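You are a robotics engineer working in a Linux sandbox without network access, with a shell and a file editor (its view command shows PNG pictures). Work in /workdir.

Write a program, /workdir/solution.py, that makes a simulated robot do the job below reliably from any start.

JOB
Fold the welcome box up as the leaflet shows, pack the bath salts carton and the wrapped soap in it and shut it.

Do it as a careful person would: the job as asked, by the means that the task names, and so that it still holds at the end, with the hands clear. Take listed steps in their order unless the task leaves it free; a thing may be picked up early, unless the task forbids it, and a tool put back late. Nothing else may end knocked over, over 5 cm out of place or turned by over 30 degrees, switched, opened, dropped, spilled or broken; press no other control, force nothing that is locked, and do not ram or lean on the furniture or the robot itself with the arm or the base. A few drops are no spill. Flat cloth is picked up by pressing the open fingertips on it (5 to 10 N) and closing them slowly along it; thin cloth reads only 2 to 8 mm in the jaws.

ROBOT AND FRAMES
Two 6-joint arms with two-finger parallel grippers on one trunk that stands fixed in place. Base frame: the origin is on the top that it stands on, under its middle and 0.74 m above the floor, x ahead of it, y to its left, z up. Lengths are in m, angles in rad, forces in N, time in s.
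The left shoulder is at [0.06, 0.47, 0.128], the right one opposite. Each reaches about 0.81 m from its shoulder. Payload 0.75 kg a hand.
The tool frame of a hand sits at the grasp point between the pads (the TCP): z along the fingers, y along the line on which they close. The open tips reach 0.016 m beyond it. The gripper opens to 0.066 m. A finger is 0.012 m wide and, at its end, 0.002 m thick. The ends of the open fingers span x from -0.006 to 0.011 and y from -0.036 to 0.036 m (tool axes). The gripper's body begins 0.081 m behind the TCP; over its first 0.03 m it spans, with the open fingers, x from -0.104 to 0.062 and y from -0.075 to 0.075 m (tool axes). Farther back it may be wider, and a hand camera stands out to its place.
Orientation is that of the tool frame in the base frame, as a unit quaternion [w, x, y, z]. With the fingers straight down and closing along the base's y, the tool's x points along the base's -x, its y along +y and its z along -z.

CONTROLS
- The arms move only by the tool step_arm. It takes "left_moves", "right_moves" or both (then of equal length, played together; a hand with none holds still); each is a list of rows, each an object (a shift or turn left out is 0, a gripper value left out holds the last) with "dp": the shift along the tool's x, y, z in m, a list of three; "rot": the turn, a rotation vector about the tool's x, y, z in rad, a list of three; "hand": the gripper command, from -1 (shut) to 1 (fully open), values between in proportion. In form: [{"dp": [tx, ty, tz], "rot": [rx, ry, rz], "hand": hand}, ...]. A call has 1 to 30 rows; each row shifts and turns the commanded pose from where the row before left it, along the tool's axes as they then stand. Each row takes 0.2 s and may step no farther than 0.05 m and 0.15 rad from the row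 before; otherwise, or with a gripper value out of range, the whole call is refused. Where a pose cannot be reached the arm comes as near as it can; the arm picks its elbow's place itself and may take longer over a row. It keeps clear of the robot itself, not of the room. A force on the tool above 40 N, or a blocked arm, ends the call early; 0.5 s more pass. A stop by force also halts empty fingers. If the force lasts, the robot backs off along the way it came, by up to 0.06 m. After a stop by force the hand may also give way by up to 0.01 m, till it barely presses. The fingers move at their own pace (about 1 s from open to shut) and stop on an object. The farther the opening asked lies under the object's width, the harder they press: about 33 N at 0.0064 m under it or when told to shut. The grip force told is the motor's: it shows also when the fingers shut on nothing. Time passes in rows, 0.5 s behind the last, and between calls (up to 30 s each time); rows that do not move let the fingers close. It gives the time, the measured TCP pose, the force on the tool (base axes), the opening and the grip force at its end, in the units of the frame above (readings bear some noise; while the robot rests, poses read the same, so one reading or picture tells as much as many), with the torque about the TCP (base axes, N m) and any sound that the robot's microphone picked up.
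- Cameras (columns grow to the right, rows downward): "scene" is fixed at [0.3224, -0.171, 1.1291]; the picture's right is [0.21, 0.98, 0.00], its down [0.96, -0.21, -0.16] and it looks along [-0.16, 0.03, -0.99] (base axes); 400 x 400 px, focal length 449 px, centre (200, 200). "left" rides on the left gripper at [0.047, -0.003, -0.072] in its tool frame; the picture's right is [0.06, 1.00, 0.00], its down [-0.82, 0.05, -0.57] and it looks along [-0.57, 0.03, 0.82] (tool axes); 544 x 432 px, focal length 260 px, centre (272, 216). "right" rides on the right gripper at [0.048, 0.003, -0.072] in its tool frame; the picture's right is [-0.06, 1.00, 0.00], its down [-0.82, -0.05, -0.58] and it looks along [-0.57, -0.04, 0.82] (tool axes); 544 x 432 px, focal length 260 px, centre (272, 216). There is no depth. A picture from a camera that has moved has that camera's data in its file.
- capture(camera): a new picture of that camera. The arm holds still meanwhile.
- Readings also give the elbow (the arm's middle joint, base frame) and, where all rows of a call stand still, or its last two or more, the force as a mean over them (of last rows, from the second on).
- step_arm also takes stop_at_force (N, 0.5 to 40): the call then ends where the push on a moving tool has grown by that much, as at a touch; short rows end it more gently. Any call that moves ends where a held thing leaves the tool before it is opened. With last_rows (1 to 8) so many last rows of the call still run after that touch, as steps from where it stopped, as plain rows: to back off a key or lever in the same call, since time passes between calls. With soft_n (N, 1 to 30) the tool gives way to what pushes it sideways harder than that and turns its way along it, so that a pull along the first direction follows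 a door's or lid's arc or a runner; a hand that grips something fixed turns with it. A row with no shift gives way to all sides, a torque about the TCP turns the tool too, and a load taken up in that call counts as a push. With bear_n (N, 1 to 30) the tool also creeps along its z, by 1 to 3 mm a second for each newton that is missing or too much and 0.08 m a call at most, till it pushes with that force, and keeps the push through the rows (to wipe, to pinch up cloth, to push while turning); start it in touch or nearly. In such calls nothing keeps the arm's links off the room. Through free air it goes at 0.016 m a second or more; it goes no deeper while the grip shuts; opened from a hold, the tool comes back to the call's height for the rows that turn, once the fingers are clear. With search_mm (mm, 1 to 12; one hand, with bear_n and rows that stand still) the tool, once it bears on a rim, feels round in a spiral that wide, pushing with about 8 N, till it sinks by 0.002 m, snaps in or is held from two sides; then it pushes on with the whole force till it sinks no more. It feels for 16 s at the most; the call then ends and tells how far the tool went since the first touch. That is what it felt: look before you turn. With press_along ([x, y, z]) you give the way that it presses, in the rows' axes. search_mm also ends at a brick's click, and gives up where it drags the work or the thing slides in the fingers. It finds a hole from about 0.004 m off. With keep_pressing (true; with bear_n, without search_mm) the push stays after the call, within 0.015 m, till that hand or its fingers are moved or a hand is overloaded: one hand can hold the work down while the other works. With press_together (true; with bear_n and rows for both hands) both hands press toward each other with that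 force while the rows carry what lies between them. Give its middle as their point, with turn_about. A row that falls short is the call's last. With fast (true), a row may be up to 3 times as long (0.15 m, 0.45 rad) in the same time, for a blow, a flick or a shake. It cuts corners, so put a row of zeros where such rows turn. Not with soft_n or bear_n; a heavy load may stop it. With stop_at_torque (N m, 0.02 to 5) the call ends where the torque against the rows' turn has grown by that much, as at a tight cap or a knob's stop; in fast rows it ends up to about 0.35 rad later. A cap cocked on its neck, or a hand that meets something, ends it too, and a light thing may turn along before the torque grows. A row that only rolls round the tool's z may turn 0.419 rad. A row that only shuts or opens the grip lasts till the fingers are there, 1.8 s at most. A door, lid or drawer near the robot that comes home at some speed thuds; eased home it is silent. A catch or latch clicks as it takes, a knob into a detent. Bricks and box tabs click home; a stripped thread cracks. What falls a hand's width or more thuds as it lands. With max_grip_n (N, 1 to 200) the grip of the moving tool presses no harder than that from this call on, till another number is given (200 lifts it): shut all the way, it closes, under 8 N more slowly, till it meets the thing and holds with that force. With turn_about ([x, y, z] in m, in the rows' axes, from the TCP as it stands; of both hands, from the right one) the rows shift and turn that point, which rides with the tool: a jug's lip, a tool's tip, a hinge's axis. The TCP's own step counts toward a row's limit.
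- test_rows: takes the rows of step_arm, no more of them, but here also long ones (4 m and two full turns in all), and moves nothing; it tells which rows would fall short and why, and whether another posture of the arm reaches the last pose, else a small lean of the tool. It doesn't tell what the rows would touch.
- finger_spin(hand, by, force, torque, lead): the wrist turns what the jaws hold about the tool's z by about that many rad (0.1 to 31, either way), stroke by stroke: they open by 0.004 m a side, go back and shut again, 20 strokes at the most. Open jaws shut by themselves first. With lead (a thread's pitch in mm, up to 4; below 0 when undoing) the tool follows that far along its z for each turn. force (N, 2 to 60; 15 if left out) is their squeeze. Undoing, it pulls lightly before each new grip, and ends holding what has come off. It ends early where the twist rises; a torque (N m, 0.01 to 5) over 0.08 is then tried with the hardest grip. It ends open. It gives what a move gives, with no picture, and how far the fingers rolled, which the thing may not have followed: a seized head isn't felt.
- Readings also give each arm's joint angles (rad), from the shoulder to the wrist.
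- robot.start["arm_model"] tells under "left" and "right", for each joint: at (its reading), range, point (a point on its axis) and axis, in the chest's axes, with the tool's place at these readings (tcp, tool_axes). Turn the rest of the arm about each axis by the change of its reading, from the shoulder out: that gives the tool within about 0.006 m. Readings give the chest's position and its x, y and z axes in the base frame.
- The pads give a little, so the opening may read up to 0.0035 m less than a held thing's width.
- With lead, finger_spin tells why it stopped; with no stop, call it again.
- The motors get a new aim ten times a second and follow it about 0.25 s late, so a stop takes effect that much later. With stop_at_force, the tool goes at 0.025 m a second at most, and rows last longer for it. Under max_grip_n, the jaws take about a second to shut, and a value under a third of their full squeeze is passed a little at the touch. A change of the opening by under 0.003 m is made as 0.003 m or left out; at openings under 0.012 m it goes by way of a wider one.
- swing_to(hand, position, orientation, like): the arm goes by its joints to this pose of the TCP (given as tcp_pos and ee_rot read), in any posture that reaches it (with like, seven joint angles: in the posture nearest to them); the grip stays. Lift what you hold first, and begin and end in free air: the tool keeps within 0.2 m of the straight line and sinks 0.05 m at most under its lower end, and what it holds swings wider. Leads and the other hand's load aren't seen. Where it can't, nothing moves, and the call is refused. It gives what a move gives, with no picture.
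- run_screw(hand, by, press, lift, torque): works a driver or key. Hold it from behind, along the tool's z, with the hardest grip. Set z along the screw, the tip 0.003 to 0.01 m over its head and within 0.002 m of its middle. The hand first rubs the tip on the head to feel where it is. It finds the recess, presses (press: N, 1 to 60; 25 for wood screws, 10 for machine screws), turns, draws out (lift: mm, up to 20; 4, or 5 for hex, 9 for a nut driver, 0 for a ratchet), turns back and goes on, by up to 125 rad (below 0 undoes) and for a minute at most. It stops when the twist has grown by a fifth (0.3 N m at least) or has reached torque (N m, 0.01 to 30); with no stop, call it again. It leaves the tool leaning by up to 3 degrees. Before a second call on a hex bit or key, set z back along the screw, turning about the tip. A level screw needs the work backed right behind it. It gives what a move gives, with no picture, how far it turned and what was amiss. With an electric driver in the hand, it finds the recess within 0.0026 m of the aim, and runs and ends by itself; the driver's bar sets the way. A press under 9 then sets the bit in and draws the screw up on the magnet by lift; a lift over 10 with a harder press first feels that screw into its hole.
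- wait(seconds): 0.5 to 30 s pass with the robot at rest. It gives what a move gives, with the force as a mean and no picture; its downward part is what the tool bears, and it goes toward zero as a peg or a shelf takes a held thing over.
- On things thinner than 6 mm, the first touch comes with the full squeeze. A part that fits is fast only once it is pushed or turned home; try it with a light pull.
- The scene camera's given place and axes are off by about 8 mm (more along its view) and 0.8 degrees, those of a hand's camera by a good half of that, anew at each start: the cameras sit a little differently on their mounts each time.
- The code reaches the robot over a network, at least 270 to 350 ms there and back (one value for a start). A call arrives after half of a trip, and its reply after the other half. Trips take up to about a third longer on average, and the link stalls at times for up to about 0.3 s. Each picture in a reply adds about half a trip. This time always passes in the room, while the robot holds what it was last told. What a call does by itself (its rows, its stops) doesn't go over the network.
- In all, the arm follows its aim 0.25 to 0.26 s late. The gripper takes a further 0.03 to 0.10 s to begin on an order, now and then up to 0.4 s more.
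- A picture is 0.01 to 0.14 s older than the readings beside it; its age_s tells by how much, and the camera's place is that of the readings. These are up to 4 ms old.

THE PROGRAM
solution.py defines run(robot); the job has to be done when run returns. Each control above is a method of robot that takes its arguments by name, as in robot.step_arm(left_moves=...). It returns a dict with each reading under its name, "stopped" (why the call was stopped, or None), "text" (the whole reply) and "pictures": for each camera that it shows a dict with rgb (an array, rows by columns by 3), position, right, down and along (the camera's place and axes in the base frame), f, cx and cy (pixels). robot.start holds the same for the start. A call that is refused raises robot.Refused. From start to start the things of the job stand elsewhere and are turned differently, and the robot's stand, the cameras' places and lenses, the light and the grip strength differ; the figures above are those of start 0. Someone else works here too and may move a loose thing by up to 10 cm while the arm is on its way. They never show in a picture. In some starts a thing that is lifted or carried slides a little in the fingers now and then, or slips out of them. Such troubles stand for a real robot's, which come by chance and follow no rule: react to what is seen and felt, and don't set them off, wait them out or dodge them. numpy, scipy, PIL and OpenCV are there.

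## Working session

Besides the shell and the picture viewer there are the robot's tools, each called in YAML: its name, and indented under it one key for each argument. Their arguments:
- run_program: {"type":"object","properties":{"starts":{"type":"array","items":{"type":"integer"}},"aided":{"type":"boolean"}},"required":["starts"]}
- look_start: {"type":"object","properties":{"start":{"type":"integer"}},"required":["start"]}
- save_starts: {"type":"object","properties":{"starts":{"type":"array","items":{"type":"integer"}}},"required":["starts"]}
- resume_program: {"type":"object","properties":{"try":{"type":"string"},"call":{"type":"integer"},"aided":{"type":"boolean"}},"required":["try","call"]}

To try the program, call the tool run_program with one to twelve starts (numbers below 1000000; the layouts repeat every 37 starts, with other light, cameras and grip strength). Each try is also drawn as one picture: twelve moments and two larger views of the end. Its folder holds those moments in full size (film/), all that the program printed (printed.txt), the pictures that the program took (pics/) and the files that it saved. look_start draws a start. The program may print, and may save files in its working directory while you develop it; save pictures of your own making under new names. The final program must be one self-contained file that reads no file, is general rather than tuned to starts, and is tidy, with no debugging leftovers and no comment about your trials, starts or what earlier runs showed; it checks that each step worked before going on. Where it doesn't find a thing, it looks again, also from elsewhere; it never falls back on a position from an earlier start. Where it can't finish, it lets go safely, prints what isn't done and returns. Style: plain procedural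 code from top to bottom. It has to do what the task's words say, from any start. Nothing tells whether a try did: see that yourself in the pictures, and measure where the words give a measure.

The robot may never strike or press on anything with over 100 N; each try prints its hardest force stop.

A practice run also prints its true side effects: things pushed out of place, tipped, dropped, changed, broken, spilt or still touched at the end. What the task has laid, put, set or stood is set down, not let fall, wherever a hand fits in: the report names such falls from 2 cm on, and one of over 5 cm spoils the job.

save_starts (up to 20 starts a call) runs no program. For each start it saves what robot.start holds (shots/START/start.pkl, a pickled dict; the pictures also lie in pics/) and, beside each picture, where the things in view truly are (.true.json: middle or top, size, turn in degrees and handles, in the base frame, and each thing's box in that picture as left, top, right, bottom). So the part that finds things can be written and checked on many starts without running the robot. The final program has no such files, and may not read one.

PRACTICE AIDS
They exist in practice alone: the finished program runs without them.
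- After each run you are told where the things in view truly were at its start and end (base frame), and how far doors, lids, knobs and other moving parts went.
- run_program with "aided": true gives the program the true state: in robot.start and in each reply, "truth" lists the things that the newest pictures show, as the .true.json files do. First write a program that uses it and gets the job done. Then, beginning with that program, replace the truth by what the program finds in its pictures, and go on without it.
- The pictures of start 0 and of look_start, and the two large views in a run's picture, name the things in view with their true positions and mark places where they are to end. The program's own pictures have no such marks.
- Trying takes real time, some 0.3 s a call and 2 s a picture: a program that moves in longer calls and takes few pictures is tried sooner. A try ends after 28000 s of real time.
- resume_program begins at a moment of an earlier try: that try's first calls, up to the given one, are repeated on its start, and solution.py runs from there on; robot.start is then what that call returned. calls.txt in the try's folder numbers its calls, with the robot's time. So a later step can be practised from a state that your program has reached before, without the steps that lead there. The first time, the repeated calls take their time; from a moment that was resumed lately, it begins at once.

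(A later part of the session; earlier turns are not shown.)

```bash
cd /workdir && cat src/steps.py
```

```text
# ---------------------------------------------------------------- handling the card
# A state is a pose of the box, taken from where it now lies, with its fold angles.
# The poses of a way are in the box's frame. Each hand works at the end of the box that is nearer to it.

HEEL = np.array([0.0085, 0, 0.016])
NARROW = 0.002
HERE = np.eye(4)
SIDE_WALL = ("outer", "rim", "inner")
EARS = ("front ear", "back ear")


def side_of(hand):
    return 1 if (hand == "left") == (world["facing"] > 0) else -1


def sided(name, hand):
    return name + ("+" if side_of(hand) > 0 else "-")


def latched(hand):
    return world["tabs"][hand] >= 2


def state(pose=HERE, **angles):
    return pose, dict(world["angles"], **angles)


def sweep(start, end, step=10):
    return np.linspace(start, end, int(abs(end - start) / step) + 2)


def leaning(place, side, lean, azimuth, roll=0, point=TIP):
    """The tool standing on a place and leaning out over one end of the box."""
    out = np.array([side * cos(azimuth), sin(azimuth), 0])
    z = -out * sin(lean) - EZ * cos(lean)
    return tool_pose(place, z, rot(z * np.radians(side * roll)) @ (out * cos(lean) - EZ * sin(lean)), point)


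def plan(hand, options, states, gap, box=None, things=None):
    box = world["box"] if box is None else box
    return best_way(hand, [(cost, box @ np.array(poses), label) for cost, poses, label in options],
                    [box_points(box @ pose, angles) for pose, angles in states], gap,
                    surroundings(hand) if things is None else things)


def watch(hand):
    """Bring the hand to where its camera has the box in view."""
    side = side_of(hand)
    options = [(0.004 * abs(azimuth + 30) + far, [leaning([side * far * cos(azimuth), far * sin(azimuth), 0.13 + far / 2], side, 25, azimuth)], None)
               for azimuth in (-30, -15, 0, 20) for far in (0.17, 0.22, 0.28)]
    _, Q, _ = plan(hand, options, [state()], FULL_GAP, things=surroundings(hand) + [0, 0, 0, 0.02])
    try:
        travel(hand, REST[hand] if Q is None else Q[0])
    except Trouble:
        rest(hand)


def look(worked=()):
    """Measure the box's place and folds; those just worked on may have come to any angle."""
    for hand in HANDS:
        if not arms[hand]["at work"]:
            watch(hand)
    fixed = {sided(name, hand) for hand in HANDS for name in SIDE_WALL + EARS if latched(hand)}
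    world["angles"].update(dict.fromkeys(fixed, 90.0))
    doubts = {name: 100 if name in worked else 15 for name in NAMES[1:] if name not in fixed}
    views, expected = take_views(), world["angles"]
    for attempt in range(4):
        if attempt == 2:
            views, world["angles"] = views[:2] + overview(), expected
            seek_box(views)
        fit_box(views, dict.fromkeys(doubts, 100) if attempt == 3 else doubts)
        if agreement(views) > (0.53, 0.42, 0.5, 0.33)[attempt]:
            return views
    raise Trouble("the box is not in sight")


def approach(hand, options, states, gap):
    """Bring the hand to the start of the best way and see that the box is still there; gives the way's label."""
    _, Q, label = plan(hand, options, states, gap)
    if Q is None:
        raise Trouble("no room for the %s hand" % hand)
    travel(hand, Q[0], gap)
    if not arms[other(hand)]["at work"] and agreement([take_view(other(hand)), take_view("scene")]) < 0.25:
        raise Trouble("the box is no longer where it was")
    arms[hand]["at work"] = True
    return label


def follow(hand, poses, step=0.015):
    move(hand, [world["box"] @ T for T in poses], step)


def work_card(hand, way):
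    """Follow poses, each with its opening, while the card slides between the fingers."""
    for T, gap in way:
        for attempt in range(3):
            try:
                move(hand, [world["box"] @ T], 0.008, None if gap == arms[hand]["gap"] else gap)
                break
            except Trouble as trouble:
                if "left the tool" not in str(trouble) or attempt == 2:
                    raise


def pinches(panel, spots, states):
    """Ways to lead a panel through states, pinched at one of the spots (cost, x, y, heading) on the flat blank."""
    frames = [pose @ panel_frames(angles)[panel] for pose, angles in states]
    middle = 2 * CARD if panel.startswith("outer") else CARD / 2
    options = []
    for cost, x, y, heading in spots:
        z = np.array([cos(heading), sin(heading), 0])
        for flip in (1, -1):
            grasp = tool_pose([x, y, middle], z, flip * np.cross(EZ, z))
            poses = [F @ grasp for F in frames]
            options.append((cost, [drawn_back(poses[0], 0.05), *poses, drawn_back(poses[-1], 0.05)], grasp))
    return options


def pinch(hand, panel, spots, states, gap=0.04):
    arms[hand]["holds"] = panel, approach(hand, pinches(panel, spots, states), states[:1] + states, gap)
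    lead(hand, states[:1])
    set_gap(hand, 0)
    if felt_gap(hand) < 0.0004:
        raise Trouble("the %s hand missed the card" % hand)


def lead(hand, states):
    panel, grasp = arms[hand]["holds"]
    follow(hand, [pose @ panel_frames(angles)[panel] @ grasp for pose, angles in states])
    world["angles"] = dict(states[-1][1])


def let_set(seconds=2):
    """Give an overbent crease time to take its set."""
    act("wait", seconds=seconds)


def let_go(hand):
    """Ease off, open and draw back; a stop on the way is no reason to stay."""
    arm = arms[hand]
    for _ in range(3):
        if not arm["at work"]:
            return
        with suppress(Trouble):
            if arm["push"].any():
                move(hand, [shifted(aim(hand), z=0 if "holds" in arm else 0.004)], 0.002, push=np.zeros(3))
            if arm.pop("holds", None):
                set_gap(hand, max(arm["gap"], 0.032))
            move(hand, [drawn_back(aim(hand), 0.055)], 0.02)
            arm["at work"] = False
    if arm["at work"]:
        raise Trouble("the %s hand cannot get clear" % hand)


def let_go_both():
    for hand in sorted(HANDS, key=lambda hand: arms[hand]["push"].any()):
        let_go(hand)


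def presses(hand, spots, azimuths, leans=(20, 30, 40, 52)):
    """Ways to put the fingertips on flat card."""
    side = side_of(hand)
    return [(0.05 * k, [shifted(T, z=0.05), T], T) for k, (x, y) in enumerate(spots) for azimuth in azimuths for lean in leans
            for roll in (0, 75) for T in [leaning([side * x, y, CARD], side, lean, azimuth, roll, HEEL)]]


def hold_down(hand, states):
    """Pin the box to the table by the side wall that still lies flat."""
    T = approach(hand, presses(hand, [(0.125, 0), (0.165, -0.02)], (0, -25)), states, NARROW)
    press_on(hand, world["box"] @ T, 8)


def hold_wall(hand, leans, states):
    """Pinch a finished side wall and bear down on it."""
    side = side_of(hand)
    pinch(hand, sided("outer", hand), [(0.1 * k, side * (0.113 + lean / 7500), -lean / 1200, 90 + side * (90 - lean))
                                       for k, lean in enumerate(leans)], states, 0.032)
    bear(hand, 7)


# ---------------------------------------------------------------- the front and back walls

def station():
    """Where the box is made up: midway between the arms, with room for the lid behind it."""
    ahead = world["clutter"][abs(world["clutter"][:, 1]) < 0.25, 0].min(initial=1.0)
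    return on_table(0.26 if world["facing"] else np.clip(ahead - 0.17, 0.177, 0.19), 0, world["facing"] - np.pi / 2)


def away_from(goal, distance, turn):
    offset = inv(goal) @ world["box"]
    return np.linalg.norm(offset[:2, 3]) > distance or abs(yaw_of(offset)) > np.radians(turn)


def card_room(poses, angles, lifted=0.003):
    """The card's room to the robot's feet, under which it passes unless lifted, and to the clutter, at poses (x, y, yaw)."""
    points = box_points(HERE, angles)
    points = points[points[:, 2] < 0.06][::3]
    feet, clutter = from_map(world["room"], placed(poses, points)).transpose(2, 0, 1)
    return np.c_[feet[:, points[:, 2] > lifted].min(1), clutter.min(1)]


def front_spots(hand, leans=range(-20, 50, 10)):
    side = side_of(hand)
    return [(0.003 * abs(lean), side * 0.045, -0.093, 90 + side * lean) for lean in leans]


def overhang(box, hand):
    return -inland(apply(box, [side_of(hand) * 0.045, -0.093, 0]))


def rising():
    return [state(front=angle) for angle in (20, 40, 65, 90, 115)]


def edge_place():
    """A hand and a place at the table's edge, to which the blank can slide, where that hand can raise the front wall."""
    best, states = (-np.inf, None, None), rising()
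    for hand in HANDS:
        out = (overhang(world["box"], hand) - 0.036) * np.cos(world["facing"])
        shifts = [(out, y) for y in sorted(np.arange(-0.15, 0.16, 0.015), key=abs)]
        for shift in [(0, 0)] + shifts if abs(out) < 0.014 else shifts:
            box, cost = shifted(world["box"], *shift), 0.3 * any(shift) + 2 * abs(shift[1])
            way_in = card_room(np.linspace(flat_pose(box), [station()[0, 3], *flat_pose(box)[1:]], 12), states[3][1])
            room = min(way_in[:, 0].min() / 0.02, way_in[0, 1] / 0.02, 1)
            if room > 0.2 and room - cost > best[0]:
                ease, _, _ = plan(hand, pinches("front", front_spots(hand, range(-20, 70, 10)), states), states[:1] + states,
                                  FULL_GAP, box, scenery())
                best = max(best, (min(ease, room) - cost, hand, box), key=lambda way: way[0])
    if best[1] is None:
        raise Trouble("no place to take hold of the front wall")
    return best[1:]


def slide(goal):
    """Draw the flat blank along the table under two shut fingertips."""
    shift = (inv(world["box"]) @ goal)[:3, 3] * 1.1
    ways = {}
    for hand in HANDS:
        azimuth = np.degrees(np.arctan2(shift[1], side_of(hand) * shift[0]))
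        ways[hand] = [(cost + 0.005 * abs(off), poses + [shifted(T, *shift), shifted(poses[0], *shift)], T) for off in (0, -35, 35, -70, 70)
                      for cost, poses, T in presses(hand, [(0.04, 0.035), (0.04, 0.15)], (azimuth + off, azimuth + off + 180), [35])[::2]]
    hand = max(HANDS, key=lambda hand: plan(hand, ways[hand], [state()], NARROW, things=scenery())[0])
    rest(other(hand))
    press_on(hand, world["box"] @ approach(hand, ways[hand], [state()], NARROW), 13)
    move(hand, [shifted(aim(hand), *world["box"][:3, :3] @ shift)], 0.012)
    world["box"] = goal


def raise_front():
    """Slide the front wall out over the table's edge; once it is there, pinch it and bend it up."""
    hand, goal = edge_place()
    if clear_way([world["box"], goal]):
        return
    if away_from(goal, 0.001, 1):
        return slide(goal)
    rest(other(hand))
    pinch(hand, "front", front_spots(hand, range(-20, 70, 10)), rising(), FULL_GAP)
    lead(hand, [state(front=angle) for angle in [*sweep(20, 115, 6), *sweep(110, 65, 6)]])


def tipping():
    """The floor tipped up and over the back wall, which stays on the table."""
    return [state(turn_about(PANELS["back"]["pivot"], EX, -np.radians(angle)), back=angle,
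                  front=np.interp(angle, (100, 140), (90, 120)) - angle) for angle in range(0, 141, 5)]


def back_presses(hand):
    return presses(hand, [(0.06, 0.104), (0.06, 0.125)], (0, 15, 30, 45, 60))


def tipping_ease(box, hand):
    """How freely this hand could tip the floor there while the other holds the back wall down."""
    states, things = [state()] + tipping()[::4], scenery()
    ease, Q, _ = plan(hand, pinches("front", front_spots(hand), states), states[:1] + states, 0.035, box, things)
    if Q is None:
        return ease
    things = np.concatenate([things] + [arm_balls(hand, q, 0) for q in Q[2:8]])
    return min(ease, plan(other(hand), back_presses(other(hand)), states[1:7:5], NARROW, box, things)[0])


def route_to(goal):
    """The arc to a place (x, y, yaw) that leaves the box most room, or None where there is too little."""
    straight, angles = np.linspace(flat_pose(world["box"]), goal, 13), state(front=85)[1]
    bulge = sin(np.linspace(0, 180, 13))[:, None]

    def score(bends):
        room = card_room((straight + bulge * bends[:, None]).reshape(-1, 3), angles).reshape(len(bends), -1)
        return -np.exp(-room / 0.005).mean(1) - np.linalg.norm(bends * [1, 1, 0.1], axis=1)

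    route = straight + bulge * search(score, (0, 0, 0), (0.08, 0.08, 0.6), (0.02, 0.02, 0.15), 3)[0]
    room = card_room(route, angles).min(1)
    return [on_table(*pose) for pose in route] if room.min() > min(room[0], 0) - 0.003 else None


def tipping_place():
    """A hand and a place, here or as near as can be, with room to tip the floor over."""
    here = flat_pose(world["box"])
    places = np.r_[[here], flat_pose(station()) + np.mgrid[-0.2:0.2:0.01, -0.2:0.2:0.01, -0.63:0.64:0.07].reshape(3, -1).T]
    room = np.concatenate([card_room(part, state(front=90)[1], 0).min(1) for part in np.array_split(places, 30)])
    merit = 15 * np.minimum(room, 0.016) - np.linalg.norm((places - here) * [1, 1, 0.1], axis=1)
    merit[0] += 1
    merit[(room < 0.002) | (inland(places) < 0)] = -np.inf
    while merit.max() > -np.inf:
        place = places[merit.argmax()]
        for hand in HANDS:
            if tipping_ease(on_table(*place), hand) > (0.5 if merit.argmax() else 0.15) and route_to(place):
                return hand, on_table(*place)
        merit[np.linalg.norm((places - place) * [1, 1, 0.2], axis=1) < (0.02 if merit.argmax() else 0.005)] = -np.inf
    raise Trouble("no room to fold the back wall")


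def carry(goal):
    """Pinch the front wall and slide the box to a place."""
    box, upright, route = world["box"], max(world["angles"]["front"], 85), route_to(flat_pose(goal))
    if not route:
        raise Trouble("no room to move the box")
    if clear_way(route):
        return
    states = [state()] + [state(inv(box) @ pose, front=upright) for pose in route] + [state(inv(box) @ goal)]
    some = states[::2]
    hand = max(HANDS, key=lambda hand: plan(hand, pinches("front", front_spots(hand), some), some[:1] + some, 0.035, things=scenery())[0])
    rest(other(hand))
    pinch(hand, "front", front_spots(hand), some, 0.035)
    lead(hand, states)
    world["box"] = goal


def fold_back():
    """Crease the back wall by tipping the floor over it, at a place with room for that."""
    hand, goal = tipping_place()
    if away_from(goal, 0.001, 1):
        return carry(goal)
    if clear_way([goal]):
        return
    holder, states = other(hand), tipping()
    rest(holder)
    pinch(hand, "front", front_spots(hand), [state()] + states[::4], 0.035)
    lead(hand, [state(front=angle) for angle in sweep(world["angles"]["front"], 90, 6)])
    panel, grasp = arms[hand]["holds"]
    swept = [arm_balls(hand, inverse(hand, world["box"] @ pose @ panel_frames(angles)[panel] @ grasp), 0) for pose, angles in states[:21:4]]
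    _, Q, T = plan(holder, back_presses(holder), states[:21:20], NARROW, things=np.concatenate([surroundings(holder)] + swept))
    if Q is None:
        raise Trouble("no room to hold the back wall down")
< truncated lines 346-472 >
...)
    approach(hand, [(0, [drawn_back(T, 0.03), T], None)], [state()], 0)
    press_on(hand, world["box"] @ T, 8)
    for _ in range(6):
        if not latched(hand):
            move(hand, [aim(hand)], push=arms[hand]["push"] - 3 * EZ)
    let_go(hand)


def fold_side(hand):
    """Stand a side wall up, roll it in over the ears and lock its tabs in the floor."""
    side, holder = side_of(hand), other(hand)
    world["locking"] = hand
    if latched(holder):
        hold_wall(holder, (11, 20), [state(pose) for pose in rolls(hand)])
    else:
        hold_back_wall(holder)
    if world["angles"]["lid"] + world["angles"]["back"] > 83:
        lean_lid_back(hand)
    flat = world["angles"][sided("outer", hand)] < 25
    rows, options = (FROM_FLAT if flat else FROM_HALF) + INSIDE, []
    for k, (tilt, roll) in enumerate(((0.2, 0), (-0.1, 1.2), (-0.2, 1.3))):
        way = [(side_pose(side, np.interp(lean, (18, 33), (0.2, tilt)), out, height, lean, gap)
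                @ turn_about(TIP, side * EZ, np.interp(out, (117, 165), (0, roll))), gap / 1000) for out, height, lean, gap in rows]
        options.append((0.05 * k, [T for T, _ in way], way))
    if flat:
        lead(holder, [state(pose) for pose in rolls(hand)])
    way = approach(hand, options, [state()], rows[0][3] / 1000)
    if flat:
        follow(hand, [T for T, _ in way[1:3]])
        lead(holder, [state(pose) for pose in rolls(hand)[::-1]])
    work_card(hand, way[3 if flat else 1:])
    if felt_gap(hand) > 0.009:
        set_gap(hand, 0.04)
        raise Trouble("the side wall did not close")
    world["angles"].update({sided(name, hand): 90.0 for name in SIDE_WALL})
    follow(hand, [side_pose(side, 0.2, 83.3, 8)], 0.002)
    move(hand, [true_pose(hand)])
    set_gap(hand, 0.04)
    move(hand, [drawn_back(aim(hand), 0.02)])
    let_go(hand)
    if not latched(hand):
        press_tabs_home(hand)


# ---------------------------------------------------------------- the carton and the soap

SEATS = {SALTS: (-0.03, 0.004), SOAP: (0.032, 0.004)}
OVER_WALL = 0.078


def packed(name):
    """Whether an item lies in the box, clear of where the wings and the tuck flap go."""
    if name not in world["items"]:
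        return False
    corners = apply(inv(world["box"]) @ world["items"][name], block_corners(item_block(name)))
    return abs(corners[:, 0]).max() < 0.07 and -0.05 < corners[:, 1].min() and corners[:, 1].max() < 0.06


def find_item(name):
    """Look for an item from the resting poses, and then with the arms turned to either side."""
    for turn in (0, -0.7, 0.6):
        for hand in HANDS:
            travel(hand, REST[hand] + np.sign(SHOULDER[hand][1]) * turn * np.eye(6)[0] - 0.4 * abs(turn) * np.eye(6)[1])
        if note_item(take_views(), name):
            return
    raise Trouble("the %s is not in sight" % name)


def routes_to(name, goals):
    """Free routes (cost, poses) for an item to any of the goals (cost, pose), the lower the better."""
    start, routes = world["items"][name], []
    things = np.r_[scenery(), item_balls(name), balls(box_points(world["box"], world["angles"]))]
    for cost, goal in goals:
        for end in (goal, goal @ frame(rz(np.pi))):
            for low in (0.032, OVER_WALL):
                ways = [(0, [shifted(end, z=low)])]
                for far in (0.18, 0.26):
                    beside = shifted(end, y=np.sign(start[1, 3] - end[1, 3]) * far)
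                    ways.append((far / 3, [shifted(beside, z=low), shifted(beside, z=OVER_WALL), shifted(end, z=OVER_WALL)]))
                for extra, stops in ways:
                    way = lines([shifted(start, z=low)] + stops, 0.025)
                    if all(block_distance(pose, item_block(name), things) > 0.01 for pose in way):
                        routes.append((cost + extra + 3 * low + 0.002 * len(way), [start, *way, end]))
    return routes


def carries(name, routes):
    """Ways to take an item by its long sides and carry it along one of the routes."""
    options = []
    for cost, route in routes:
        poses = np.array([shifted(route[0], z=0.07), route[0], *route[1:-2:2], *route[-2:], shifted(route[-1], z=OVER_WALL)])
        for lean in (0, -10, 10, -20, 20):
            for flip in (1, -1):
                grasp = tool_pose([0, 0, 0.005 - ITEMS[name][2] / 2], [sin(lean), 0, -cos(lean)], flip * EX)
                options.append((cost + 0.004 * abs(lean), poses @ grasp, (grasp, route)))
    return options


def gripping(hand):
    return link["reply"][hand + "_grasp_force"] > 4


def put(name, goals):
    """Pick an item up, carry it low, and set it down at one of the goals."""
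    start, size = world["items"][name], ITEMS[name]
    options, card = carries(name, routes_to(name, goals)), box_points(world["box"], world["angles"])
    for hand in HANDS:
        rest(hand)
    ways = {hand: best_way(hand, options, [card], size[1], surroundings(hand, name)) for hand in HANDS}
    hand = max(HANDS, key=lambda hand: ways[hand][0])
    _, Q, label = ways[hand]
    if Q is None:
        raise Trouble("no way to pick up the %s" % name)
    grasp, route = label
    travel(hand, Q[0])
    seen, fit = find_block([take_view(hand), take_view("scene")], name, size, start, 0.03)
    if fit < 0.3 or abs(yaw_of(inv(start) @ seen)) > 0.25:
        del world["items"][name]
        raise Trouble("the %s is no longer where it was" % name)
    world["items"].pop(name)
    arms[hand]["at work"] = True
    move(hand, [shifted(seen, z=0.04) @ grasp, seen @ grasp])
    set_gap(hand, size[1] - 0.005)
    if not gripping(hand) or felt_gap(hand) > size[1] + 0.004:
        set_gap(hand, FULL_GAP)
        raise Trouble("the %s hand missed the %s" % (hand, name))
    try:
        move(hand, [pose @ grasp for pose in route[1:-1] + [shifted(route[-1], z=0.01)]], 0.026)
    except Trouble:
        if gripping(hand):
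            reached = np.argmin([np.linalg.norm(pose @ grasp - aim(hand)) for pose in route])
            move(hand, [pose @ grasp for pose in route[reached::-1]])
            set_gap(hand, FULL_GAP)
        raise
    move(hand, [route[-1] @ grasp], 0.003)
    set_gap(hand, size[1] + 0.006)
    move(hand, [shifted(route[-1], z=0.025) @ grasp])
    world["items"][name] = shifted(on_table(*flat_pose(route[-1])), z=size[2] / 2)


def clear_way(poses):
    """Set aside an item that lies where the card goes along these poses or on to the station; tells if there was one."""
    if latched("left") and latched("right"):
        return False
    blank = box_points(HERE, dict(world["angles"], front=0))[::3] * [1.15, 1, 0]
    swept = balls(np.concatenate([apply(pose, blank) for pose in lines(poses + [station()], 0.03)]))
    for name, pose in world["items"].items():
        if block_distance(pose, item_block(name), swept) < 0.012:
            places = plane(pose[:2, 3], 0.36, 0.03).reshape(-1, 3) + EZ * ITEMS[name][2] / 2
            things = np.r_[scenery(), item_balls(name), swept[::2]]
            reach = cdist(places[:, :2], [SHOULDER[hand][:2] for hand in HANDS]).min(1)
            free = ((cdist(places, things[:, :3]) - things[:, 3]).min(1) > 0.075) & (inland(places) > 0.08) & (abs(reach - 0.33) < 0.12)
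            places = sorted(places[free & (abs(places[:, 1]) < 0.42)], key=lambda place: np.linalg.norm(place - pose[:3, 3]))
            put(name, [(np.linalg.norm(place - pose[:3, 3]), frame(pose[:3, :3], place)) for place in places[:12:3]])
            return True
    return False


def pack(name):
    """Lay an item at its own end of the box, or at the other end if that is the free one."""
    x, y = SEATS[name]
    seats = [world["box"] @ frame(ry(-np.sign(at) * 0.08) @ rz(np.pi / 2), (at, y, CARD + ITEMS[name][2] / 2 + 0.002)) for at in (x, -x)]
    put(name, [(0, max(seats, key=lambda seat: min(block_distance(seat, item_block(name), item_balls(name)), 0.008)))])


# ---------------------------------------------------------------- the lid

def fold_wing(hand):
    side, wing, angles = side_of(hand), sided("wing", hand), world["angles"]
    over = [state(lid=np.interp(angle, (20, 90), (angles["lid"], -8)), tuck=angles["tuck"] - 35 * (angle > 115), **{wing: angle})
            for angle in sweep(angles[wing], 135)]
    back = [state(lid=-8, **{wing: angle}) for angle in sweep(125, 80)]
    hold_wall(other(hand), (30, 20), [state()])
    pinch(hand, wing, [(0.01 * abs(lean - 30), side * 0.11, 0.192, -90 - side * lean) for lean in range(10, 50, 10)], over + back[2:])
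    lead(hand, over)
    let_set()
    lead(hand, back)
    let_go(hand)


def fold_tuck(hand):
    side, angles = side_of(hand), world["angles"]
    over = [state(tuck=angle, lid=np.interp(angle, (60, 123), (angles["lid"], -29))) for angle in sweep(angles["tuck"], 123)]
    back = [state(tuck=angle, lid=np.interp(angle, (75, 123), (-3, -29))) for angle in sweep(115, 75)]
    hold_wall(other(hand), (30, 20), [state()])
    pinch(hand, "tuck", [(0.01 * abs(lean - 40), side * 0.015, 0.257, -90 - side * lean) for lean in range(30, 55, 5)], over + back)
    lead(hand, over)
    let_set()
    lead(hand, back)
    let_go(hand)


def squeeze_wing(hand):
    """Squeeze a wing flat onto the lid from the side, so that it stays turned in past square."""
    side, wing, options = side_of(hand), sided("wing", hand), []
    lid = panel_frames(world["angles"])["lid"]
    for lean in (15, 25, 35):
        for flip in (1, -1):
            way = []
            for angle in sweep(world["angles"][wing] - 12, 169, 14):
                behind = np.interp(angle, (100, 150), (0.014, 0))
                gap = 0.032 * sin(angle) + CARD + behind
                place = [side * (0.0775 + 0.032 * cos(angle)), 0.174, gap / 2 - behind]
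                way.append((lid @ tool_pose(place, [-side * cos(lean), -sin(lean), 0], flip * EY), gap))
            options.append((0.01 * abs(lean - 25), [drawn_back(way[0][0], 0.04)] + [T for T, _ in way], way))
    hold_wall(other(hand), (30, 20), [state()])
    way = approach(hand, options, [state()], 0.05)
    work_card(hand, way)
    let_set()
    work_card(hand, way[-2:0:-1])
    world["angles"][wing] = 99
    let_go(hand)


def closing(side, flip, tilt):
    """The open hand's way that brings the lid over, turns the tuck flap in behind the front wall and presses both home."""
    def astride(behind, before):
        z = np.cross(unit(behind - before), EX) * cos(tilt) - side * EX * sin(tilt)
        return tool_pose((behind + before) / 2, z, flip * EX), np.linalg.norm(behind - before)

    def spot(panel, y, lid, tuck):
        return apply(panel_frames(state(lid=lid, tuck=tuck)[1])[panel], [0, y, 0])

    tuck = world["angles"]["tuck"]
    over = [(lid, tuck) for lid in sweep(min(world["angles"]["lid"] - 4, 45), 52, 14)]
    tucking = [(52, tuck), (52, 90), (55, 112), (62, 114), (67, 112), (71, 104)]
    home = [(74, 98), (80, 95), (85, 92), (88, 90), (90, 90), (91.5, 90)]
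    way = [astride(tip, tip - FULL_GAP * np.array([0, cos(8), -sin(8)])) for tip in [spot("lid", 0.2086, *each) for each in over]]
    way += [astride(spot("lid", 0.1926, *each), spot("tuck", 0.2526, *each)) for each in tucking]
    way += [astride(tip, tip - 0.05 * EY) for tip in [spot("lid", 0.1976, *each) for each in home]]
    return way, [state(lid=lid, tuck=tuck) for lid, tuck in over[:1] + over + tucking + home]


def shut_lid(hand):
    side, holder, options = side_of(hand), other(hand), []
    rims = [(0.01 * abs(lean - 45), [drawn_back(T, 0.05), T], T) for lean in (38, 45, 52) for flip in (1, -1)
            for T in [tool_pose([-side * 0.084, -0.01, 0.0585], [side * sin(lean), 0, -cos(lean)], flip * EY)]]
    press_on(holder, world["box"] @ approach(holder, rims, [state()], 0), 7)
    for flip in (1, -1):
        for tilt in (8, 16, 24):
            way, states = closing(side, flip, tilt)
            options.append((0.005 * tilt, [drawn_back(way[0][0], 0.06)] + [T for T, _ in way], way))
    work_card(hand, approach(hand, options, states, FULL_GAP))
    let_set()
    world["angles"].update(dict.fromkeys(("lid", "tuck", "wing+", "wing-"), 90.0))
    let_go(hand)


# ---------------------------------------------------------------- the job

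def next_step(tries):
    """The first thing that is not yet as the leaflet shows it: its name, what it changes, its step and argument."""
    angles = world["angles"]

    def short(fold, good, enough):
        return angles[fold] < (good if tries[fold] < 2 else enough)

    def in_turn(name):
        return HANDS[tries[name] % 2]

    if angles["front"] < 30:
        return "front wall up", ["front"], raise_front
    if angles["back"] < 40:
        return "back wall up", ["front", "back"], fold_back
    if away_from(station(), *((0.008, 3) if world.get("cramped") else (0.025, 8))) and angles["lid"] < 30:
        return "box between the arms", [], carry, station()
    if short("front", 82, 60) and max(angles["front ear+"], angles["front ear-"]) < 30:
        return "front", ["front"], square_front, in_turn("front")
    for hand in HANDS:
        for ear, step in zip(EARS, (fold_front_ear, fold_back_ear)):
            if short(sided(ear, hand), 78, 65):
                return sided(ear, hand), [sided(ear, hand)], step, hand
    if abs(angles["front"] - 91) > 5 and not any(map(latched, HANDS)) and tries["front square"] < 2 + tries[sided("side wall", "left")]:
        return "front square", ["front"], straighten_front, in_turn("front square")
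    for hand in HANDS:
        if not latched(hand):
            return sided("side wall", hand), [sided(name, hand) for name in SIDE_WALL], fold_side, hand
    if angles["lid"] + angles["back"] > 176:
        return None
    for name in ITEMS:
        if name not in world["items"]:
            return name + " found", [], find_item, name
        if not packed(name):
            return name + " packed", [name], pack, name
    for hand in HANDS:
        if angles[sided("wing", hand)] < 55:
            return sided("wing crease", hand), [sided("wing", hand), "lid"], fold_wing, hand
    if short("tuck", 55, 40):
        return "tuck", ["tuck", "lid"], fold_tuck, in_turn("tuck")
    for hand in HANDS:
        if short(sided("wing", hand), 89, 84) or not tries[sided("wing", hand)]:
            return sided("wing", hand), [sided("wing", hand), "lid"], squeeze_wing, hand
    return "lid shut", ["lid"], shut_lid, in_turn("lid shut")


def do_job(tries):
    while step := next_step(tries):
        name, changed, action, *arguments = step
        tries[name] += 1
        if tries[name] > 7:
            raise Trouble(name)
        try:
            world["cramped"] = False
            action(*arguments)
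        except Trouble as trouble:
            print("%s: %s" % (name, trouble))
            world["cramped"] = "no room" in str(trouble)
        let_go_both()
        views = look(changed)
        for item in list(world["items"]):
            if not note_item(views, item) and item in changed:
                del world["items"][item]
```

```bash
cd /workdir && sed -n 344,474p src/steps.py
```

```text
    if Q is None:
        raise Trouble("no room to hold the back wall down")
    travel(holder, Q[0], NARROW)
    arms[holder]["at work"] = True
    press_on(holder, world["box"] @ T, 8)
    lead(hand, states[:21])
    move(holder, [drawn_back(aim(holder), 0.05)], push=np.zeros(3))
    let_go(holder)
    rest(holder)
    lead(hand, states[21:])
    let_set()
    lead(hand, states[::-1])
    world["angles"].update(back=62, lid=5)
    lead(hand, [state(front=angle) for angle in [*sweep(90, 120, 6), *sweep(114, 62, 6)]])


def pushing(panel, spot, side, angles, first, last, face=-1):
    """The way of shut fingertips that push a panel round its crease, leaning first one way and then another."""
    way = []
    for angle, attitude in zip(angles, np.linspace(first, last, len(angles))):
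        F = panel_frames(state(**{panel: angle})[1])[panel]
        T = leaning(apply(F, [side * spot[0], spot[1], CARD * (face > 0)]), side, *attitude)
        way.append(shifted(T, *face * F[:3, 2] * (abs(F[:3, 2] @ T[:3, :2]) @ [0.0085, 0.003])))
    return way


def push_over(hand, panel, spot, bend, attitudes, farther=()):
    """Push a panel well past square, and farther until it resists, so that it springs back to about square."""
    side, now = side_of(hand), world["angles"][panel]
    angles, options = sweep(now - 22, bend, 8), []
    for k, (first, last) in enumerate(attitudes):
        way = pushing(panel, spot, side, angles, first, last)
        back = [T for T, angle in zip(way, angles) if angle > 64][::-1]
        options.append((0.02 * k, [drawn_back(way[0], 0.05)] + way, (way, back, last)))
    way, back, last = approach(hand, options, [state(**{panel: max(angle, now)}) for angle in [now, *angles]], NARROW)
    follow(hand, way, 0.025)
    free = felt_force(hand)[2]
    for T in pushing(panel, spot, side, farther, last, last):
        if felt_force(hand)[2] - free < 9:
            follow(hand, [T])
    let_set(3)
    follow(hand, back, 0.025)
    world["angles"][panel] = 88
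    let_go(hand)


def square_front(hand):
    hold_down(other(hand), [state(), state(front=150)])
    push_over(hand, "front", (0.035, -0.102), 144,
              [(first, last) for first in ((45, -50), (45, -30), (36, -60)) for last in ((30, -10), (22, -10))], range(146, 165, 2))
    world["angles"].update({sided("front ear", each): -9 for each in HANDS})


def straighten_front(hand):
    states = [state(front=angle) for angle in sweep(world["angles"]["front"], 92, 6)]
    hold_down(other(hand), states)
    pinch(hand, "front", front_spots(hand), states, 0.035)
    lead(hand, states)


def fold_front_ear(hand):
    side, ear = side_of(hand), sided("front ear", hand)
    wall, now = world["angles"]["front"], world["angles"][ear]
    over = [state(front=np.interp(angle, (now, now + 35), (wall, 82)), **{ear: angle}) for angle in sweep(now, 150)]
    back = [state(front=np.interp(angle, (88, 150), (91, 82)), **{ear: angle}) for angle in sweep(140, 88)]
    hold_down(other(hand), [state()])
    pinch(hand, ear, [(0.01 * abs(lean), side * 0.12, -0.083, 90 + side * lean) for lean in range(-10, 30, 10)], over + back, 0.035)
    lead(hand, over)
    let_set()
    lead(hand, back)
    let_go(hand)


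def fold_back_ear(hand):
    hold_down(other(hand), [state()])
    push_over(hand, sided("back ear", hand), (0.123, 0.076), 150,
              [(first, last) for first in ((45, 0), (45, -15), (36, 30), (32, 12)) for last in ((45, -20), (45, -45), (26, -35))])


# ---------------------------------------------------------------- the side walls

# The inner fingertip's way under the flat side wall (or astride a half-folded one), over the ears and down inside:
# distance from the box's middle (mm), height (mm), lean (degrees), opening (mm).
# It rises at the end, which lifts the tabs over the floor.
FROM_FLAT = [(235, 50, 45, 2), (215, 14, 45, 2), (168, 12, 45, 2), (160, 32, 45, 2), (146, 53, 45, 2), (126, 70, 42, 2),
             (105, 82, 38, 2), (90, 92, 33, 28), (80, 100, 27, 55), (66, 96, 22, 55), (53, 87, 18, 55), (44, 73, 15, 58)]
FROM_HALF = [(117, 109, 35, 62), (88, 68, 35, 62), (70, 68, 30, 58), (55, 66, 24, 56)]
INSIDE = [(41, 58, 13, 58), (40, 45, 12, 53), (44, 31, 8, 46), (56, 20, 2, 33), (67, 16, -3, 23), (73, 17, -3, 16),
          (78, 20, -2, 10), (81, 22, 0, 4.5)]


def side_pose(side, tilt, out, height, lean=0, gap=0, y=-13):
    place = np.array([side * (out + cos(lean) * gap / 2), y, height - sin(lean) * gap / 2]) / 1000
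    return tool_pose(place, [-side * sin(lean), tilt, -cos(lean)], EY)


def rolls(hand):
    """The box rolled onto its other end, so that a fingertip can slip under this hand's side wall."""
    side = side_of(hand)
    return [turn_about(np.array([-side * 0.0857, 0, 0]), -side * EY, np.radians(angle)) for angle in (0, 5, 10, 15)]


def hold_back_wall(hand):
    """Stand the back wall up by its ear and bear down on that."""
    side, ear, angles = side_of(hand), sided("back ear", hand), world["angles"]
    up = [state(back=angle, **{ear: np.interp(angle, (angles["back"], 92), (angles[ear], 90))}) for angle in sweep(angles["back"], 91.5, 6)]
    pinch(hand, ear, [(0.01 * abs(lean - 40), side * 0.115, 0.085, -90 - side * lean) for lean in range(30, 50, 5)],
          up + [(pose, up[-1][1]) for pose in rolls(other(hand))], 0.035)
    lead(hand, up)
    bear(hand, 7)


def lean_lid_back(hand):
    """Bend the lid back, so that its wings are out of the side walls' way."""
    now, options = world["angles"]["lid"], []
    angles = sweep(now + 14, -36)
    for k, attitude in enumerate((lean, azimuth) for lean in (40, 30, 52) for azimuth in (-45, -60, -30)):
        way = pushing("lid", (0.03, 0.205), side_of(hand), angles, attitude, attitude, 1)
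        options.append((0.03 * k, [drawn_back(way[0], 0.05)] + way, way))
    way = approach(hand, options, [state(lid=min(angle, now)) for angle in [now, *angles]], NARROW)
    follow(hand, way)
    let_set()
    follow(hand, way[:1:-1])
    world["angles"]["lid"] = -16
    let_go(hand)


def press_tabs_home(hand):
    T = side_pose(side_of(hand), 0.2, 83.3, 59, y=0)
    approach(hand, [(0, [drawn_back(T, 0.03), T], None)], [state()], 0)
    press_on(hand, world["box"] @ T, 8)
```

```bash
cd /workdir && cat src/motion.py src/main.py src/setup.py
```

```text
# ---------------------------------------------------------------- what is known

class Trouble(Exception):
    """A step did not go as planned."""


link = {}
arms = {hand: {"offset": np.zeros(6), "lead": np.zeros(6), "push": np.zeros(3), "gap": FULL_GAP, "at work": False}
        for hand in HANDS}
mounts = dict.fromkeys(HANDS + ("scene",), np.eye(4))
world = {"angles": dict.fromkeys(NAMES[1:], 0.0), "tabs": dict.fromkeys(HANDS, 0), "table": (-1.0, 1.0), "items": {}}


def other(hand):
    return HANDS[hand == "left"]


def sin(degrees):
    return np.sin(np.radians(degrees))


def cos(degrees):
    return np.cos(np.radians(degrees))


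def shifted(T, x=0.0, y=0.0, z=0.0):
    return frame(p=(x, y, z)) @ T


def drawn_back(T, distance):
    return T @ frame(p=(0, 0, -distance))


def tool_pose(place, z, x, point=TIP):
    """The tool pose with these axes that has `point` of the tool at `place`."""
    z = unit(z)
    x = unit(np.asarray(x, float) - z * (z @ x))
    R = np.c_[x, np.cross(z, x), z]
    return frame(R, np.asarray(place, float) - R @ point)


# ---------------------------------------------------------------- moving the arms

STIFFNESS = np.array([55, 210, 190, 50, 70, 9.0])
SAG = np.radians([0, 0.12, 0.1, 0.3, 0.2, 0])
FRICTION = np.radians([0.12, 0.13, 0.13, 0.2, 0.2, 0.16])


def act(control, **arguments):
    reply = link["reply"] = getattr(link["robot"], control)(**arguments)
    if "locking" in world:
        world["tabs"][world["locking"]] += reply["text"].count("click")
    return reply


def motor_joints(hand):
    return unchain(read_pose(link["reply"], hand), read_joints(link["reply"], hand))


def true_pose(hand):
    return forward(hand, motor_joints(hand) + arms[hand]["offset"])


def aim(hand):
    return forward(hand, arms[hand]["aim"])


def felt_force(hand):
    return np.array(link["reply"][hand + "_contact_force"])


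def felt_gap(hand):
    return link["reply"][hand + "_finger_gap"]


def command_for(hand, q):
    """The joint angles to ask for, so that the soft joints come to rest at q."""
    arm = arms[hand]
    arm["lead"] = np.clip(arm["lead"] + (q - arm["aim"]) / 0.002, -1, 1)
    arm["aim"] = q
    axes, places, weight = arm_statics(hand, q)
    torque = np.cross(axes, apply(forward(hand, q), TIP) - places) @ arm["push"]
    return q - arm["offset"] - SAG * weight + (FRICTION + 0.0013 * abs(weight)) * arm["lead"] + torque / STIFFNESS


def swing(hand, q):
    """Go straight through joint space: by the robot's own swing, or row by row where it declines."""
    arm = arms[hand]
    arm["push"] = np.zeros(3)
    stops = np.linspace(arm["aim"], q, int(abs(q - arm["aim"]).max() / 1.3) + 2)
    for start, end in zip(stops, stops[1:]):
        asked = command_for(hand, end)
        T = chain(asked)
        x, y, z, w = Rotation.from_matrix(T[:3, :3]).as_quat()
        try:
            act("swing_to", hand=hand, position=(SHOULDER[hand] + T[:3, 3]).tolist(), orientation=[w, x, y, z],
                like=np.insert(asked * JOINT_SIGNS[hand], 2, 0).tolist())
            arm["sent"] = T
        except link["robot"].Refused:
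            arm["aim"] = start
            count = int((abs(end - start) * [16, 16, 16, 11, 11, 11]).sum()) + 2
            move(hand, [forward(hand, p) for p in np.linspace(start, end, count)[1:]], 0.04)
        if link["reply"]["stopped"]:
            take_up_pose(hand)
            raise Trouble(link["reply"]["stopped"])


def take_up_pose(hand):
    """Go on from where the arm really is."""
    arm = arms[hand]
    arm["sent"] = read_pose(link["reply"], hand)
    arm["aim"] = motor_joints(hand) + arm["offset"]
    arm["push"] = np.zeros(3)


def lines(stops, step):
    """Poses in small steps from each stop to the next."""
    path = [stops[0]]
    for A, B in zip(stops, stops[1:]):
        turn, shift = rotvec(A[:3, :3].T @ B[:3, :3]), B[:3, 3] - A[:3, 3]
        count = int(max(np.linalg.norm(shift) / step, np.linalg.norm(turn) / 0.1)) + 1
        path += [frame(A[:3, :3] @ rot(turn * k / count), A[:3, 3] + shift * k / count) for k in range(1, count + 1)]
    return path


def row_to(hand, T):
    arm = arms[hand]
    D = inv(arm["sent"]) @ chain(command_for(hand, inverse(hand, T, arm["aim"])))
    shift, turn = D[:3, 3].round(4), rotvec(D[:3, :3]).round(3)
    arm["sent"] = arm["sent"] @ frame(rot(turn), shift)
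    return {"dp": shift.tolist(), "rot": turn.tolist()}


def grip_value(gap):
    return float(np.clip(2 * gap / FULL_GAP - 1, -1, 1))


def move(hand, poses, step=0.015, gap=None, push=None):
    """Lead the tool through poses, while the opening and the tip's push change evenly to new values."""
    arm = arms[hand]
    path = lines([aim(hand), *poses], step)
    pushes = np.linspace(arm["push"], arm["push"] if push is None else push, len(path))
    gaps = np.linspace(arm["gap"], arm["gap"] if gap is None else gap, len(path))
    for first in range(1, len(path), 30):
        rows = []
        for T, arm["push"], arm["gap"] in zip(path[first:first + 30], pushes[first:], gaps[first:]):
            rows.append(row_to(hand, T))
            if gap is not None:
                rows[-1]["hand"] = grip_value(arm["gap"])
        try:
            reply = act("step_arm", **{hand + "_moves": rows})
            short = [words for words in ("out of reach", "would meet") if words in reply["text"]]
            reason = reply["stopped"] or " ".join(short)
        except link["robot"].Refused as refusal:
            reason = str(refusal)
        if reason:
            take_up_pose(hand)
            raise Trouble(reason)


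def set_gap(hand, gap):
    if gap != arms[hand]["gap"]:
        arms[hand]["gap"] = gap
        for _ in range(3):
            if not act("step_arm", **{hand + "_moves": [{"hand": grip_value(gap)}]})["stopped"]:
                return
            take_up_pose(hand)


def bear(hand, force, free=None):
    """Push down with this force beyond what the hand felt when free."""
    if free is None:
        free = felt_force(hand)[2]
        move(hand, [aim(hand)], push=-force * EZ)
    for _ in range(4):
        missing = force - (felt_force(hand)[2] - free)
        if missing > 1.5:
            move(hand, [aim(hand)], push=arms[hand]["push"] - 0.7 * missing * EZ)


def press_on(hand, T, force):
    """Feel down to a surface near the pose T and bear on it."""
    move(hand, [shifted(T, z=0.009)])
    move(hand, [shifted(T, z=0.004)], 0.002)
    free = felt_force(hand)[2]
    for _ in range(12):
        if felt_force(hand)[2] - free < 2.5:
            move(hand, [shifted(aim(hand), z=-0.001)])
    bear(hand, force, free)


# ---------------------------------------------------------------- keeping clear

BODY = np.array([[(-112, -22, -136), (-60, 22, -95)], [(-62, -15, -135), (-20, 15, -105)],
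                 [(20, -12, -92), (62, 12, -64)], [(-22, -75, -111), (22, 75, -81)],
                 [(-30, -35, -225), (30, 35, -111)]]) / 1000
FINGER = np.array([[(-7, 0, 4), (11, 6, 16)], [(-10, 0, -10), (13, 12, 4)], [(-15, 0, -28), (17, 20, -10)],
                   [(-21, 0, -50), (22, 31, -28)], [(-25, 0, -81), (25, 37, -50)]]) / 1000
CORNERS = np.array([(i, j, k) for i in (0, 1) for j in (0, 1) for k in (0, 1)])
POST = np.array([(-0.26 * max(z - 0.07, 0), 0, z, np.interp(z, (0.025, 0.1, 0.7), (0.053, 0.03, 0.05)))
                 for z in np.arange(0, 0.7, 0.025)])
FEET = np.array([(SHOULDER[hand][0] - back, SHOULDER[hand][1], z, radius)
                 for hand in HANDS for back, z, radius in ((0, 0.01, 0.105), (0.11, 0.03, 0.06), (0.16, 0.03, 0.06))])
FIXTURES = np.r_[POST, FEET]


def hand_blocks(gap):
    finger = FINGER + [0, gap / 2, 0]
    return np.concatenate([BODY, finger, finger * [1, -1, 1]])


def block_corners(blocks):
    return (blocks[:, :1] + CORNERS * (blocks[:, 1:] - blocks[:, :1])).reshape(-1, 3)


def balls(points, radius=0.0):
    return np.c_[points, np.full(len(points), radius)]


def link_balls(hand, q):
    places = arm_statics(hand, q)[1]
    return balls(np.r_[np.linspace(places[0], places[2], 7), np.linspace(places[2], places[3], 10)], 0.04)


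def arm_balls(hand, q, gap):
    return np.r_[link_balls(hand, q), balls(apply(forward(hand, q), block_corners(hand_blocks(gap))), 0.005)]


def box_points(box, angles):
    frames = panel_frames(angles)
    return np.concatenate([apply(box @ frames[name], SURFACE[name]) for name in NAMES])


def item_block(name):
    return np.array([[-ITEMS[name] / 2, ITEMS[name] / 2]])


def item_balls(but=None):
    return np.concatenate([np.zeros((0, 4))] + [balls(apply(pose, block_corners(item_block(name)) * [length, 1, 1]))
                                                for name, pose in world["items"].items() if name != but for length in (1, 0.33)])


def scenery():
    return np.r_[FIXTURES, world["clutter"]]


def surroundings(hand, but=None):
    partner = arms[other(hand)]
    return np.r_[scenery(), item_balls(but), arm_balls(other(hand), partner["aim"], partner["gap"])]


def block_distance(T, blocks, things):
    local = apply(inv(T), things[:, :3])
    close = np.linalg.norm(local - [0, 0, -0.1], axis=1) - things[:, 3] < 0.19
    beyond = abs(local[close, None] - blocks.mean(1)) - abs(blocks[:, 1] - blocks[:, 0]) / 2
    distance = np.linalg.norm(np.maximum(beyond, 0), axis=2) + np.minimum(beyond.max(2), 0)
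    return (distance - things[close, 3:]).min(initial=0.06)


def ball_distance(a, b):
    return (cdist(a[:, :3], b[:, :3]) - a[:, 3:] - b[:, 3]).min(initial=1.0)


def clearance(hand, q, gap, things, card, handling=False):
    """The least room round the arm; while it handles something, its fingers may touch the card and the table's top."""
    T, blocks, links = forward(hand, q), hand_blocks(gap), link_balls(hand, q)
    parts = np.r_[links, balls(apply(T, block_corners(blocks)))]
    parts[len(links) + 8 * len(BODY):, 2] += 0.02 * handling
    off_table = np.max([parts[:, 2], world["table"][0] - parts[:, 0], parts[:, 0] - world["table"][1]], 0) - parts[:, 3]
    return min(off_table.min(), block_distance(T, blocks, np.r_[things, links[:7]]),
               block_distance(T, BODY if handling else blocks, balls(card)), ball_distance(links[3:], np.r_[things, balls(card[::4])]))


def joint_paths(hand, poses):
    """The joints' way along poses in either wrist posture, each with its room to the limits."""
    first = inverse(hand, poses[0])
    for start in (first, inverse(hand, poses[0], first + np.pi * np.eye(6)[3])):
        Q = [start]
        for T in poses[1:]:
            Q.append(inverse(hand, T, Q[-1]))
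        Q = np.unwrap(Q, axis=0)
        wrists = [np.linalg.norm((drawn_back(T, WRIST_TO_TCP)[:3, 3] - SHOULDER[hand])[:2]) for T in poses]
        yield Q, min((Q - JOINT_RANGE[:, 0]).min(), (JOINT_RANGE[:, 1] - Q).min(), Q[:, 2].min() - 0.45,
                     abs(Q[:, 4]).min() - 0.2, 4 * (min(wrists) - 0.14))


def best_way(hand, options, cards, gap, things):
    """Of (cost, poses, label) options, the one that the arm follows most freely: its score, joint angles and label."""
    ranked = [(min(room / 0.2, 1), cost + 0.02 * abs(Q[0] - arms[hand]["aim"]).max(), Q, label)
              for cost, poses, label in options for Q, room in joint_paths(hand, poses) if room > 0]
    best = (-np.inf, None, None)
    for ease, cost, Q, label in sorted(ranked, key=lambda way: way[1] - way[0]):
        for k, q in enumerate(Q):
            if ease - cost <= best[0] or ease < 0:
                break
            ease = min(ease, clearance(hand, q, gap, things, cards[min(k, len(cards) - 1)], True) / 0.015)
        if ease - cost > best[0] and ease >= 0:
            best = (ease - cost, Q, label)
    return best


def travel(hand, q, gap=FULL_GAP):
    """Bring the arm to joint angles q by the lowest way that keeps clear of everything."""
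    set_gap(hand, gap)
    start, things = arms[hand]["aim"], surroundings(hand)
    card = box_points(world["box"], world["angles"])
    rooms = {}

    def room(a, b):
        key = (a.tobytes(), b.tobytes())
        if key not in rooms:
            count = int((abs(b - a) * [20, 20, 20, 8, 8, 5]).max()) + 2
            rooms[key] = min(clearance(hand, p, gap, things, card) for p in np.linspace(a, b, count))
        return rooms[key]

    def raised(p, by):
        return p - by * np.array([0, 0.7, 0.3, 0, 0, 0])

    enough = min(0.035, room(start, start) - 0.003, room(q, q) - 0.003)
    ways = [[start, q]] + [[start, raised(start, by), raised(q, by), q] for by in (0.2, 0.4, 0.6, 0.85)]
    ways += [[start, raised(start, by), raised(REST[hand], by), raised(q, by), q] for by in (0, 0.3, 0.6)]
    best = (-np.inf, None)
    for way in ways:
        best = max(best, (min(room(a, b) for a, b in zip(way, way[1:])), way), key=lambda pair: pair[0])
        if best[0] >= enough:
            break
    if best[0] < min(0.0, enough):
        raise Trouble("no free way for the %s arm" % hand)
    for p in best[1][1:]:
        if abs(p - arms[hand]["aim"]).max() > 1e-6:
            swing(hand, p)


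REST = {hand: inverse(hand, tool_pose([0.22, side * 0.26, 0.33], [0, -side * sin(22), -cos(22)], side * EY))
        for hand, side in (("left", 1), ("right", -1))}


def rest(hand):
    travel(hand, REST[hand])


def run(robot):
    try:
        raise_arms(robot)
        get_ready()
        do_job(Counter())
        print("The box is folded, packed and shut.")
    except Trouble as trouble:
        print("Not done: %s." % trouble)
        with suppress(Trouble):
            let_go_both()


# ---------------------------------------------------------------- getting ready

BOTTLE = np.array([0.02, 0.02, 0.036])


def raise_arms(robot):
    link.update(robot=robot, reply=robot.start)
    for hand in HANDS:
        take_up_pose(hand)
        tool = shifted(read_pose(robot.start, hand), *SHOULDER[hand])
        arms[hand]["lens"] = inv(tool) @ camera_pose(robot.start["pictures"][hand])
    for hand in HANDS:
        move(hand, [shifted(aim(hand), z=max(0.36 - aim(hand)[2, 3], 0))], 0.035)
        swing(hand, REST[hand])


def overview():
    for hand in HANDS:
        rest(hand)
    return take_views()


def map_room():
    """Note how far each place on the table is from the robot's feet, and from the clutter."""
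    places = TABLE[..., :2].reshape(-1, 2)
    rooms = [(cdist(places, low[:, :2]) - low[:, 3]).min(1) for things in (FIXTURES, world["clutter"]) for low in [things[things[:, 2] < 0.06]]]
    world["room"] = np.stack(rooms, 1).reshape(*TABLE.shape[:2], 2).astype(np.float32)


def note_clutter(views):
    """Find the leaflet and the shampoo bottle, which are to stay where they are."""
    face = leaflet_points(np.linspace(-1, 1, 21), np.linspace(0, 1, 12))
    back = leaflet_points((-1, 1), np.linspace(0, 1, 12)) * [-1, 1, 1] + [0.2, 0, 0]
    world["clutter"] = balls(apply(find_leaflet(views, world["facing"]), np.r_[face, back]), 0.008)
    soap, _ = find_block(views, SOAP, ITEMS[SOAP], frame(p=(*MIDDLE, ITEMS[SOAP][2] / 2)), 0.45)
    bottle, fit = find_block(views, SOAP, BOTTLE, frame(p=(*MIDDLE, BOTTLE[2] / 2)), 0.45, soap[:3, 3])
    if fit > 0.25:
        world["clutter"] = np.r_[world["clutter"], balls(apply(bottle, [(0, 0, -0.01), (0, 0, 0.025)]), 0.022)]
    map_room()


def note_item(views, name):
    """See whether an item is still where it was, else where it is now; tells whether it is in sight."""
    size, known = ITEMS[name], world["items"].get(name)
    near, reach = ((*MIDDLE, 0), 0.45) if known is None else (flat_pose(known), 0.14)
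    seen, fit = find_block(views, name, size, shifted(on_table(*near), z=size[2] / 2), reach)
    if fit > 0.28 and (known is None or np.linalg.norm((seen - known)[:3] @ [0.03, 0, 0, 1]) > 0.016):
        world["items"][name] = seen
    return fit > 0.28


def get_ready():
    """Find the blank, calibrate both arms on it, and find what else is on the table."""
    views = take_views()
    world["box"], fit = find_blank(views, (*MIDDLE, 0), (0.3, 0.4, np.pi))
    if fit < 0.2:
        raise Trouble("the flat box is not in sight")
    world["facing"] = 0.0 if world["box"][0, 1] > 0 else np.pi
    note_clutter(views)
    for hand in HANDS:
        for q in viewpoints(hand, 8):
            travel(hand, q)
            views.append(take_view(hand))
        rest(hand)
    near = flat_pose(world["box"])
    calibrate(views, [fit_outline(view, find_blank([view], near, (0.08, 0.08, 0.2))[0]) for view in views])
    if (calibrate(views, [fit_outline(view, world["box"]) for view in views]) > 5).sum() > 3:
        raise Trouble("the views of the flat box do not agree")
    world["edge"] = find_table_edge(views, world["facing"])
    world["table"] = sorted([world["edge"], world["edge"] + 2 * np.cos(world["facing"])])
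    note_clutter(views[:3])
    for name in ITEMS:
        note_item(views[:3], name)
```

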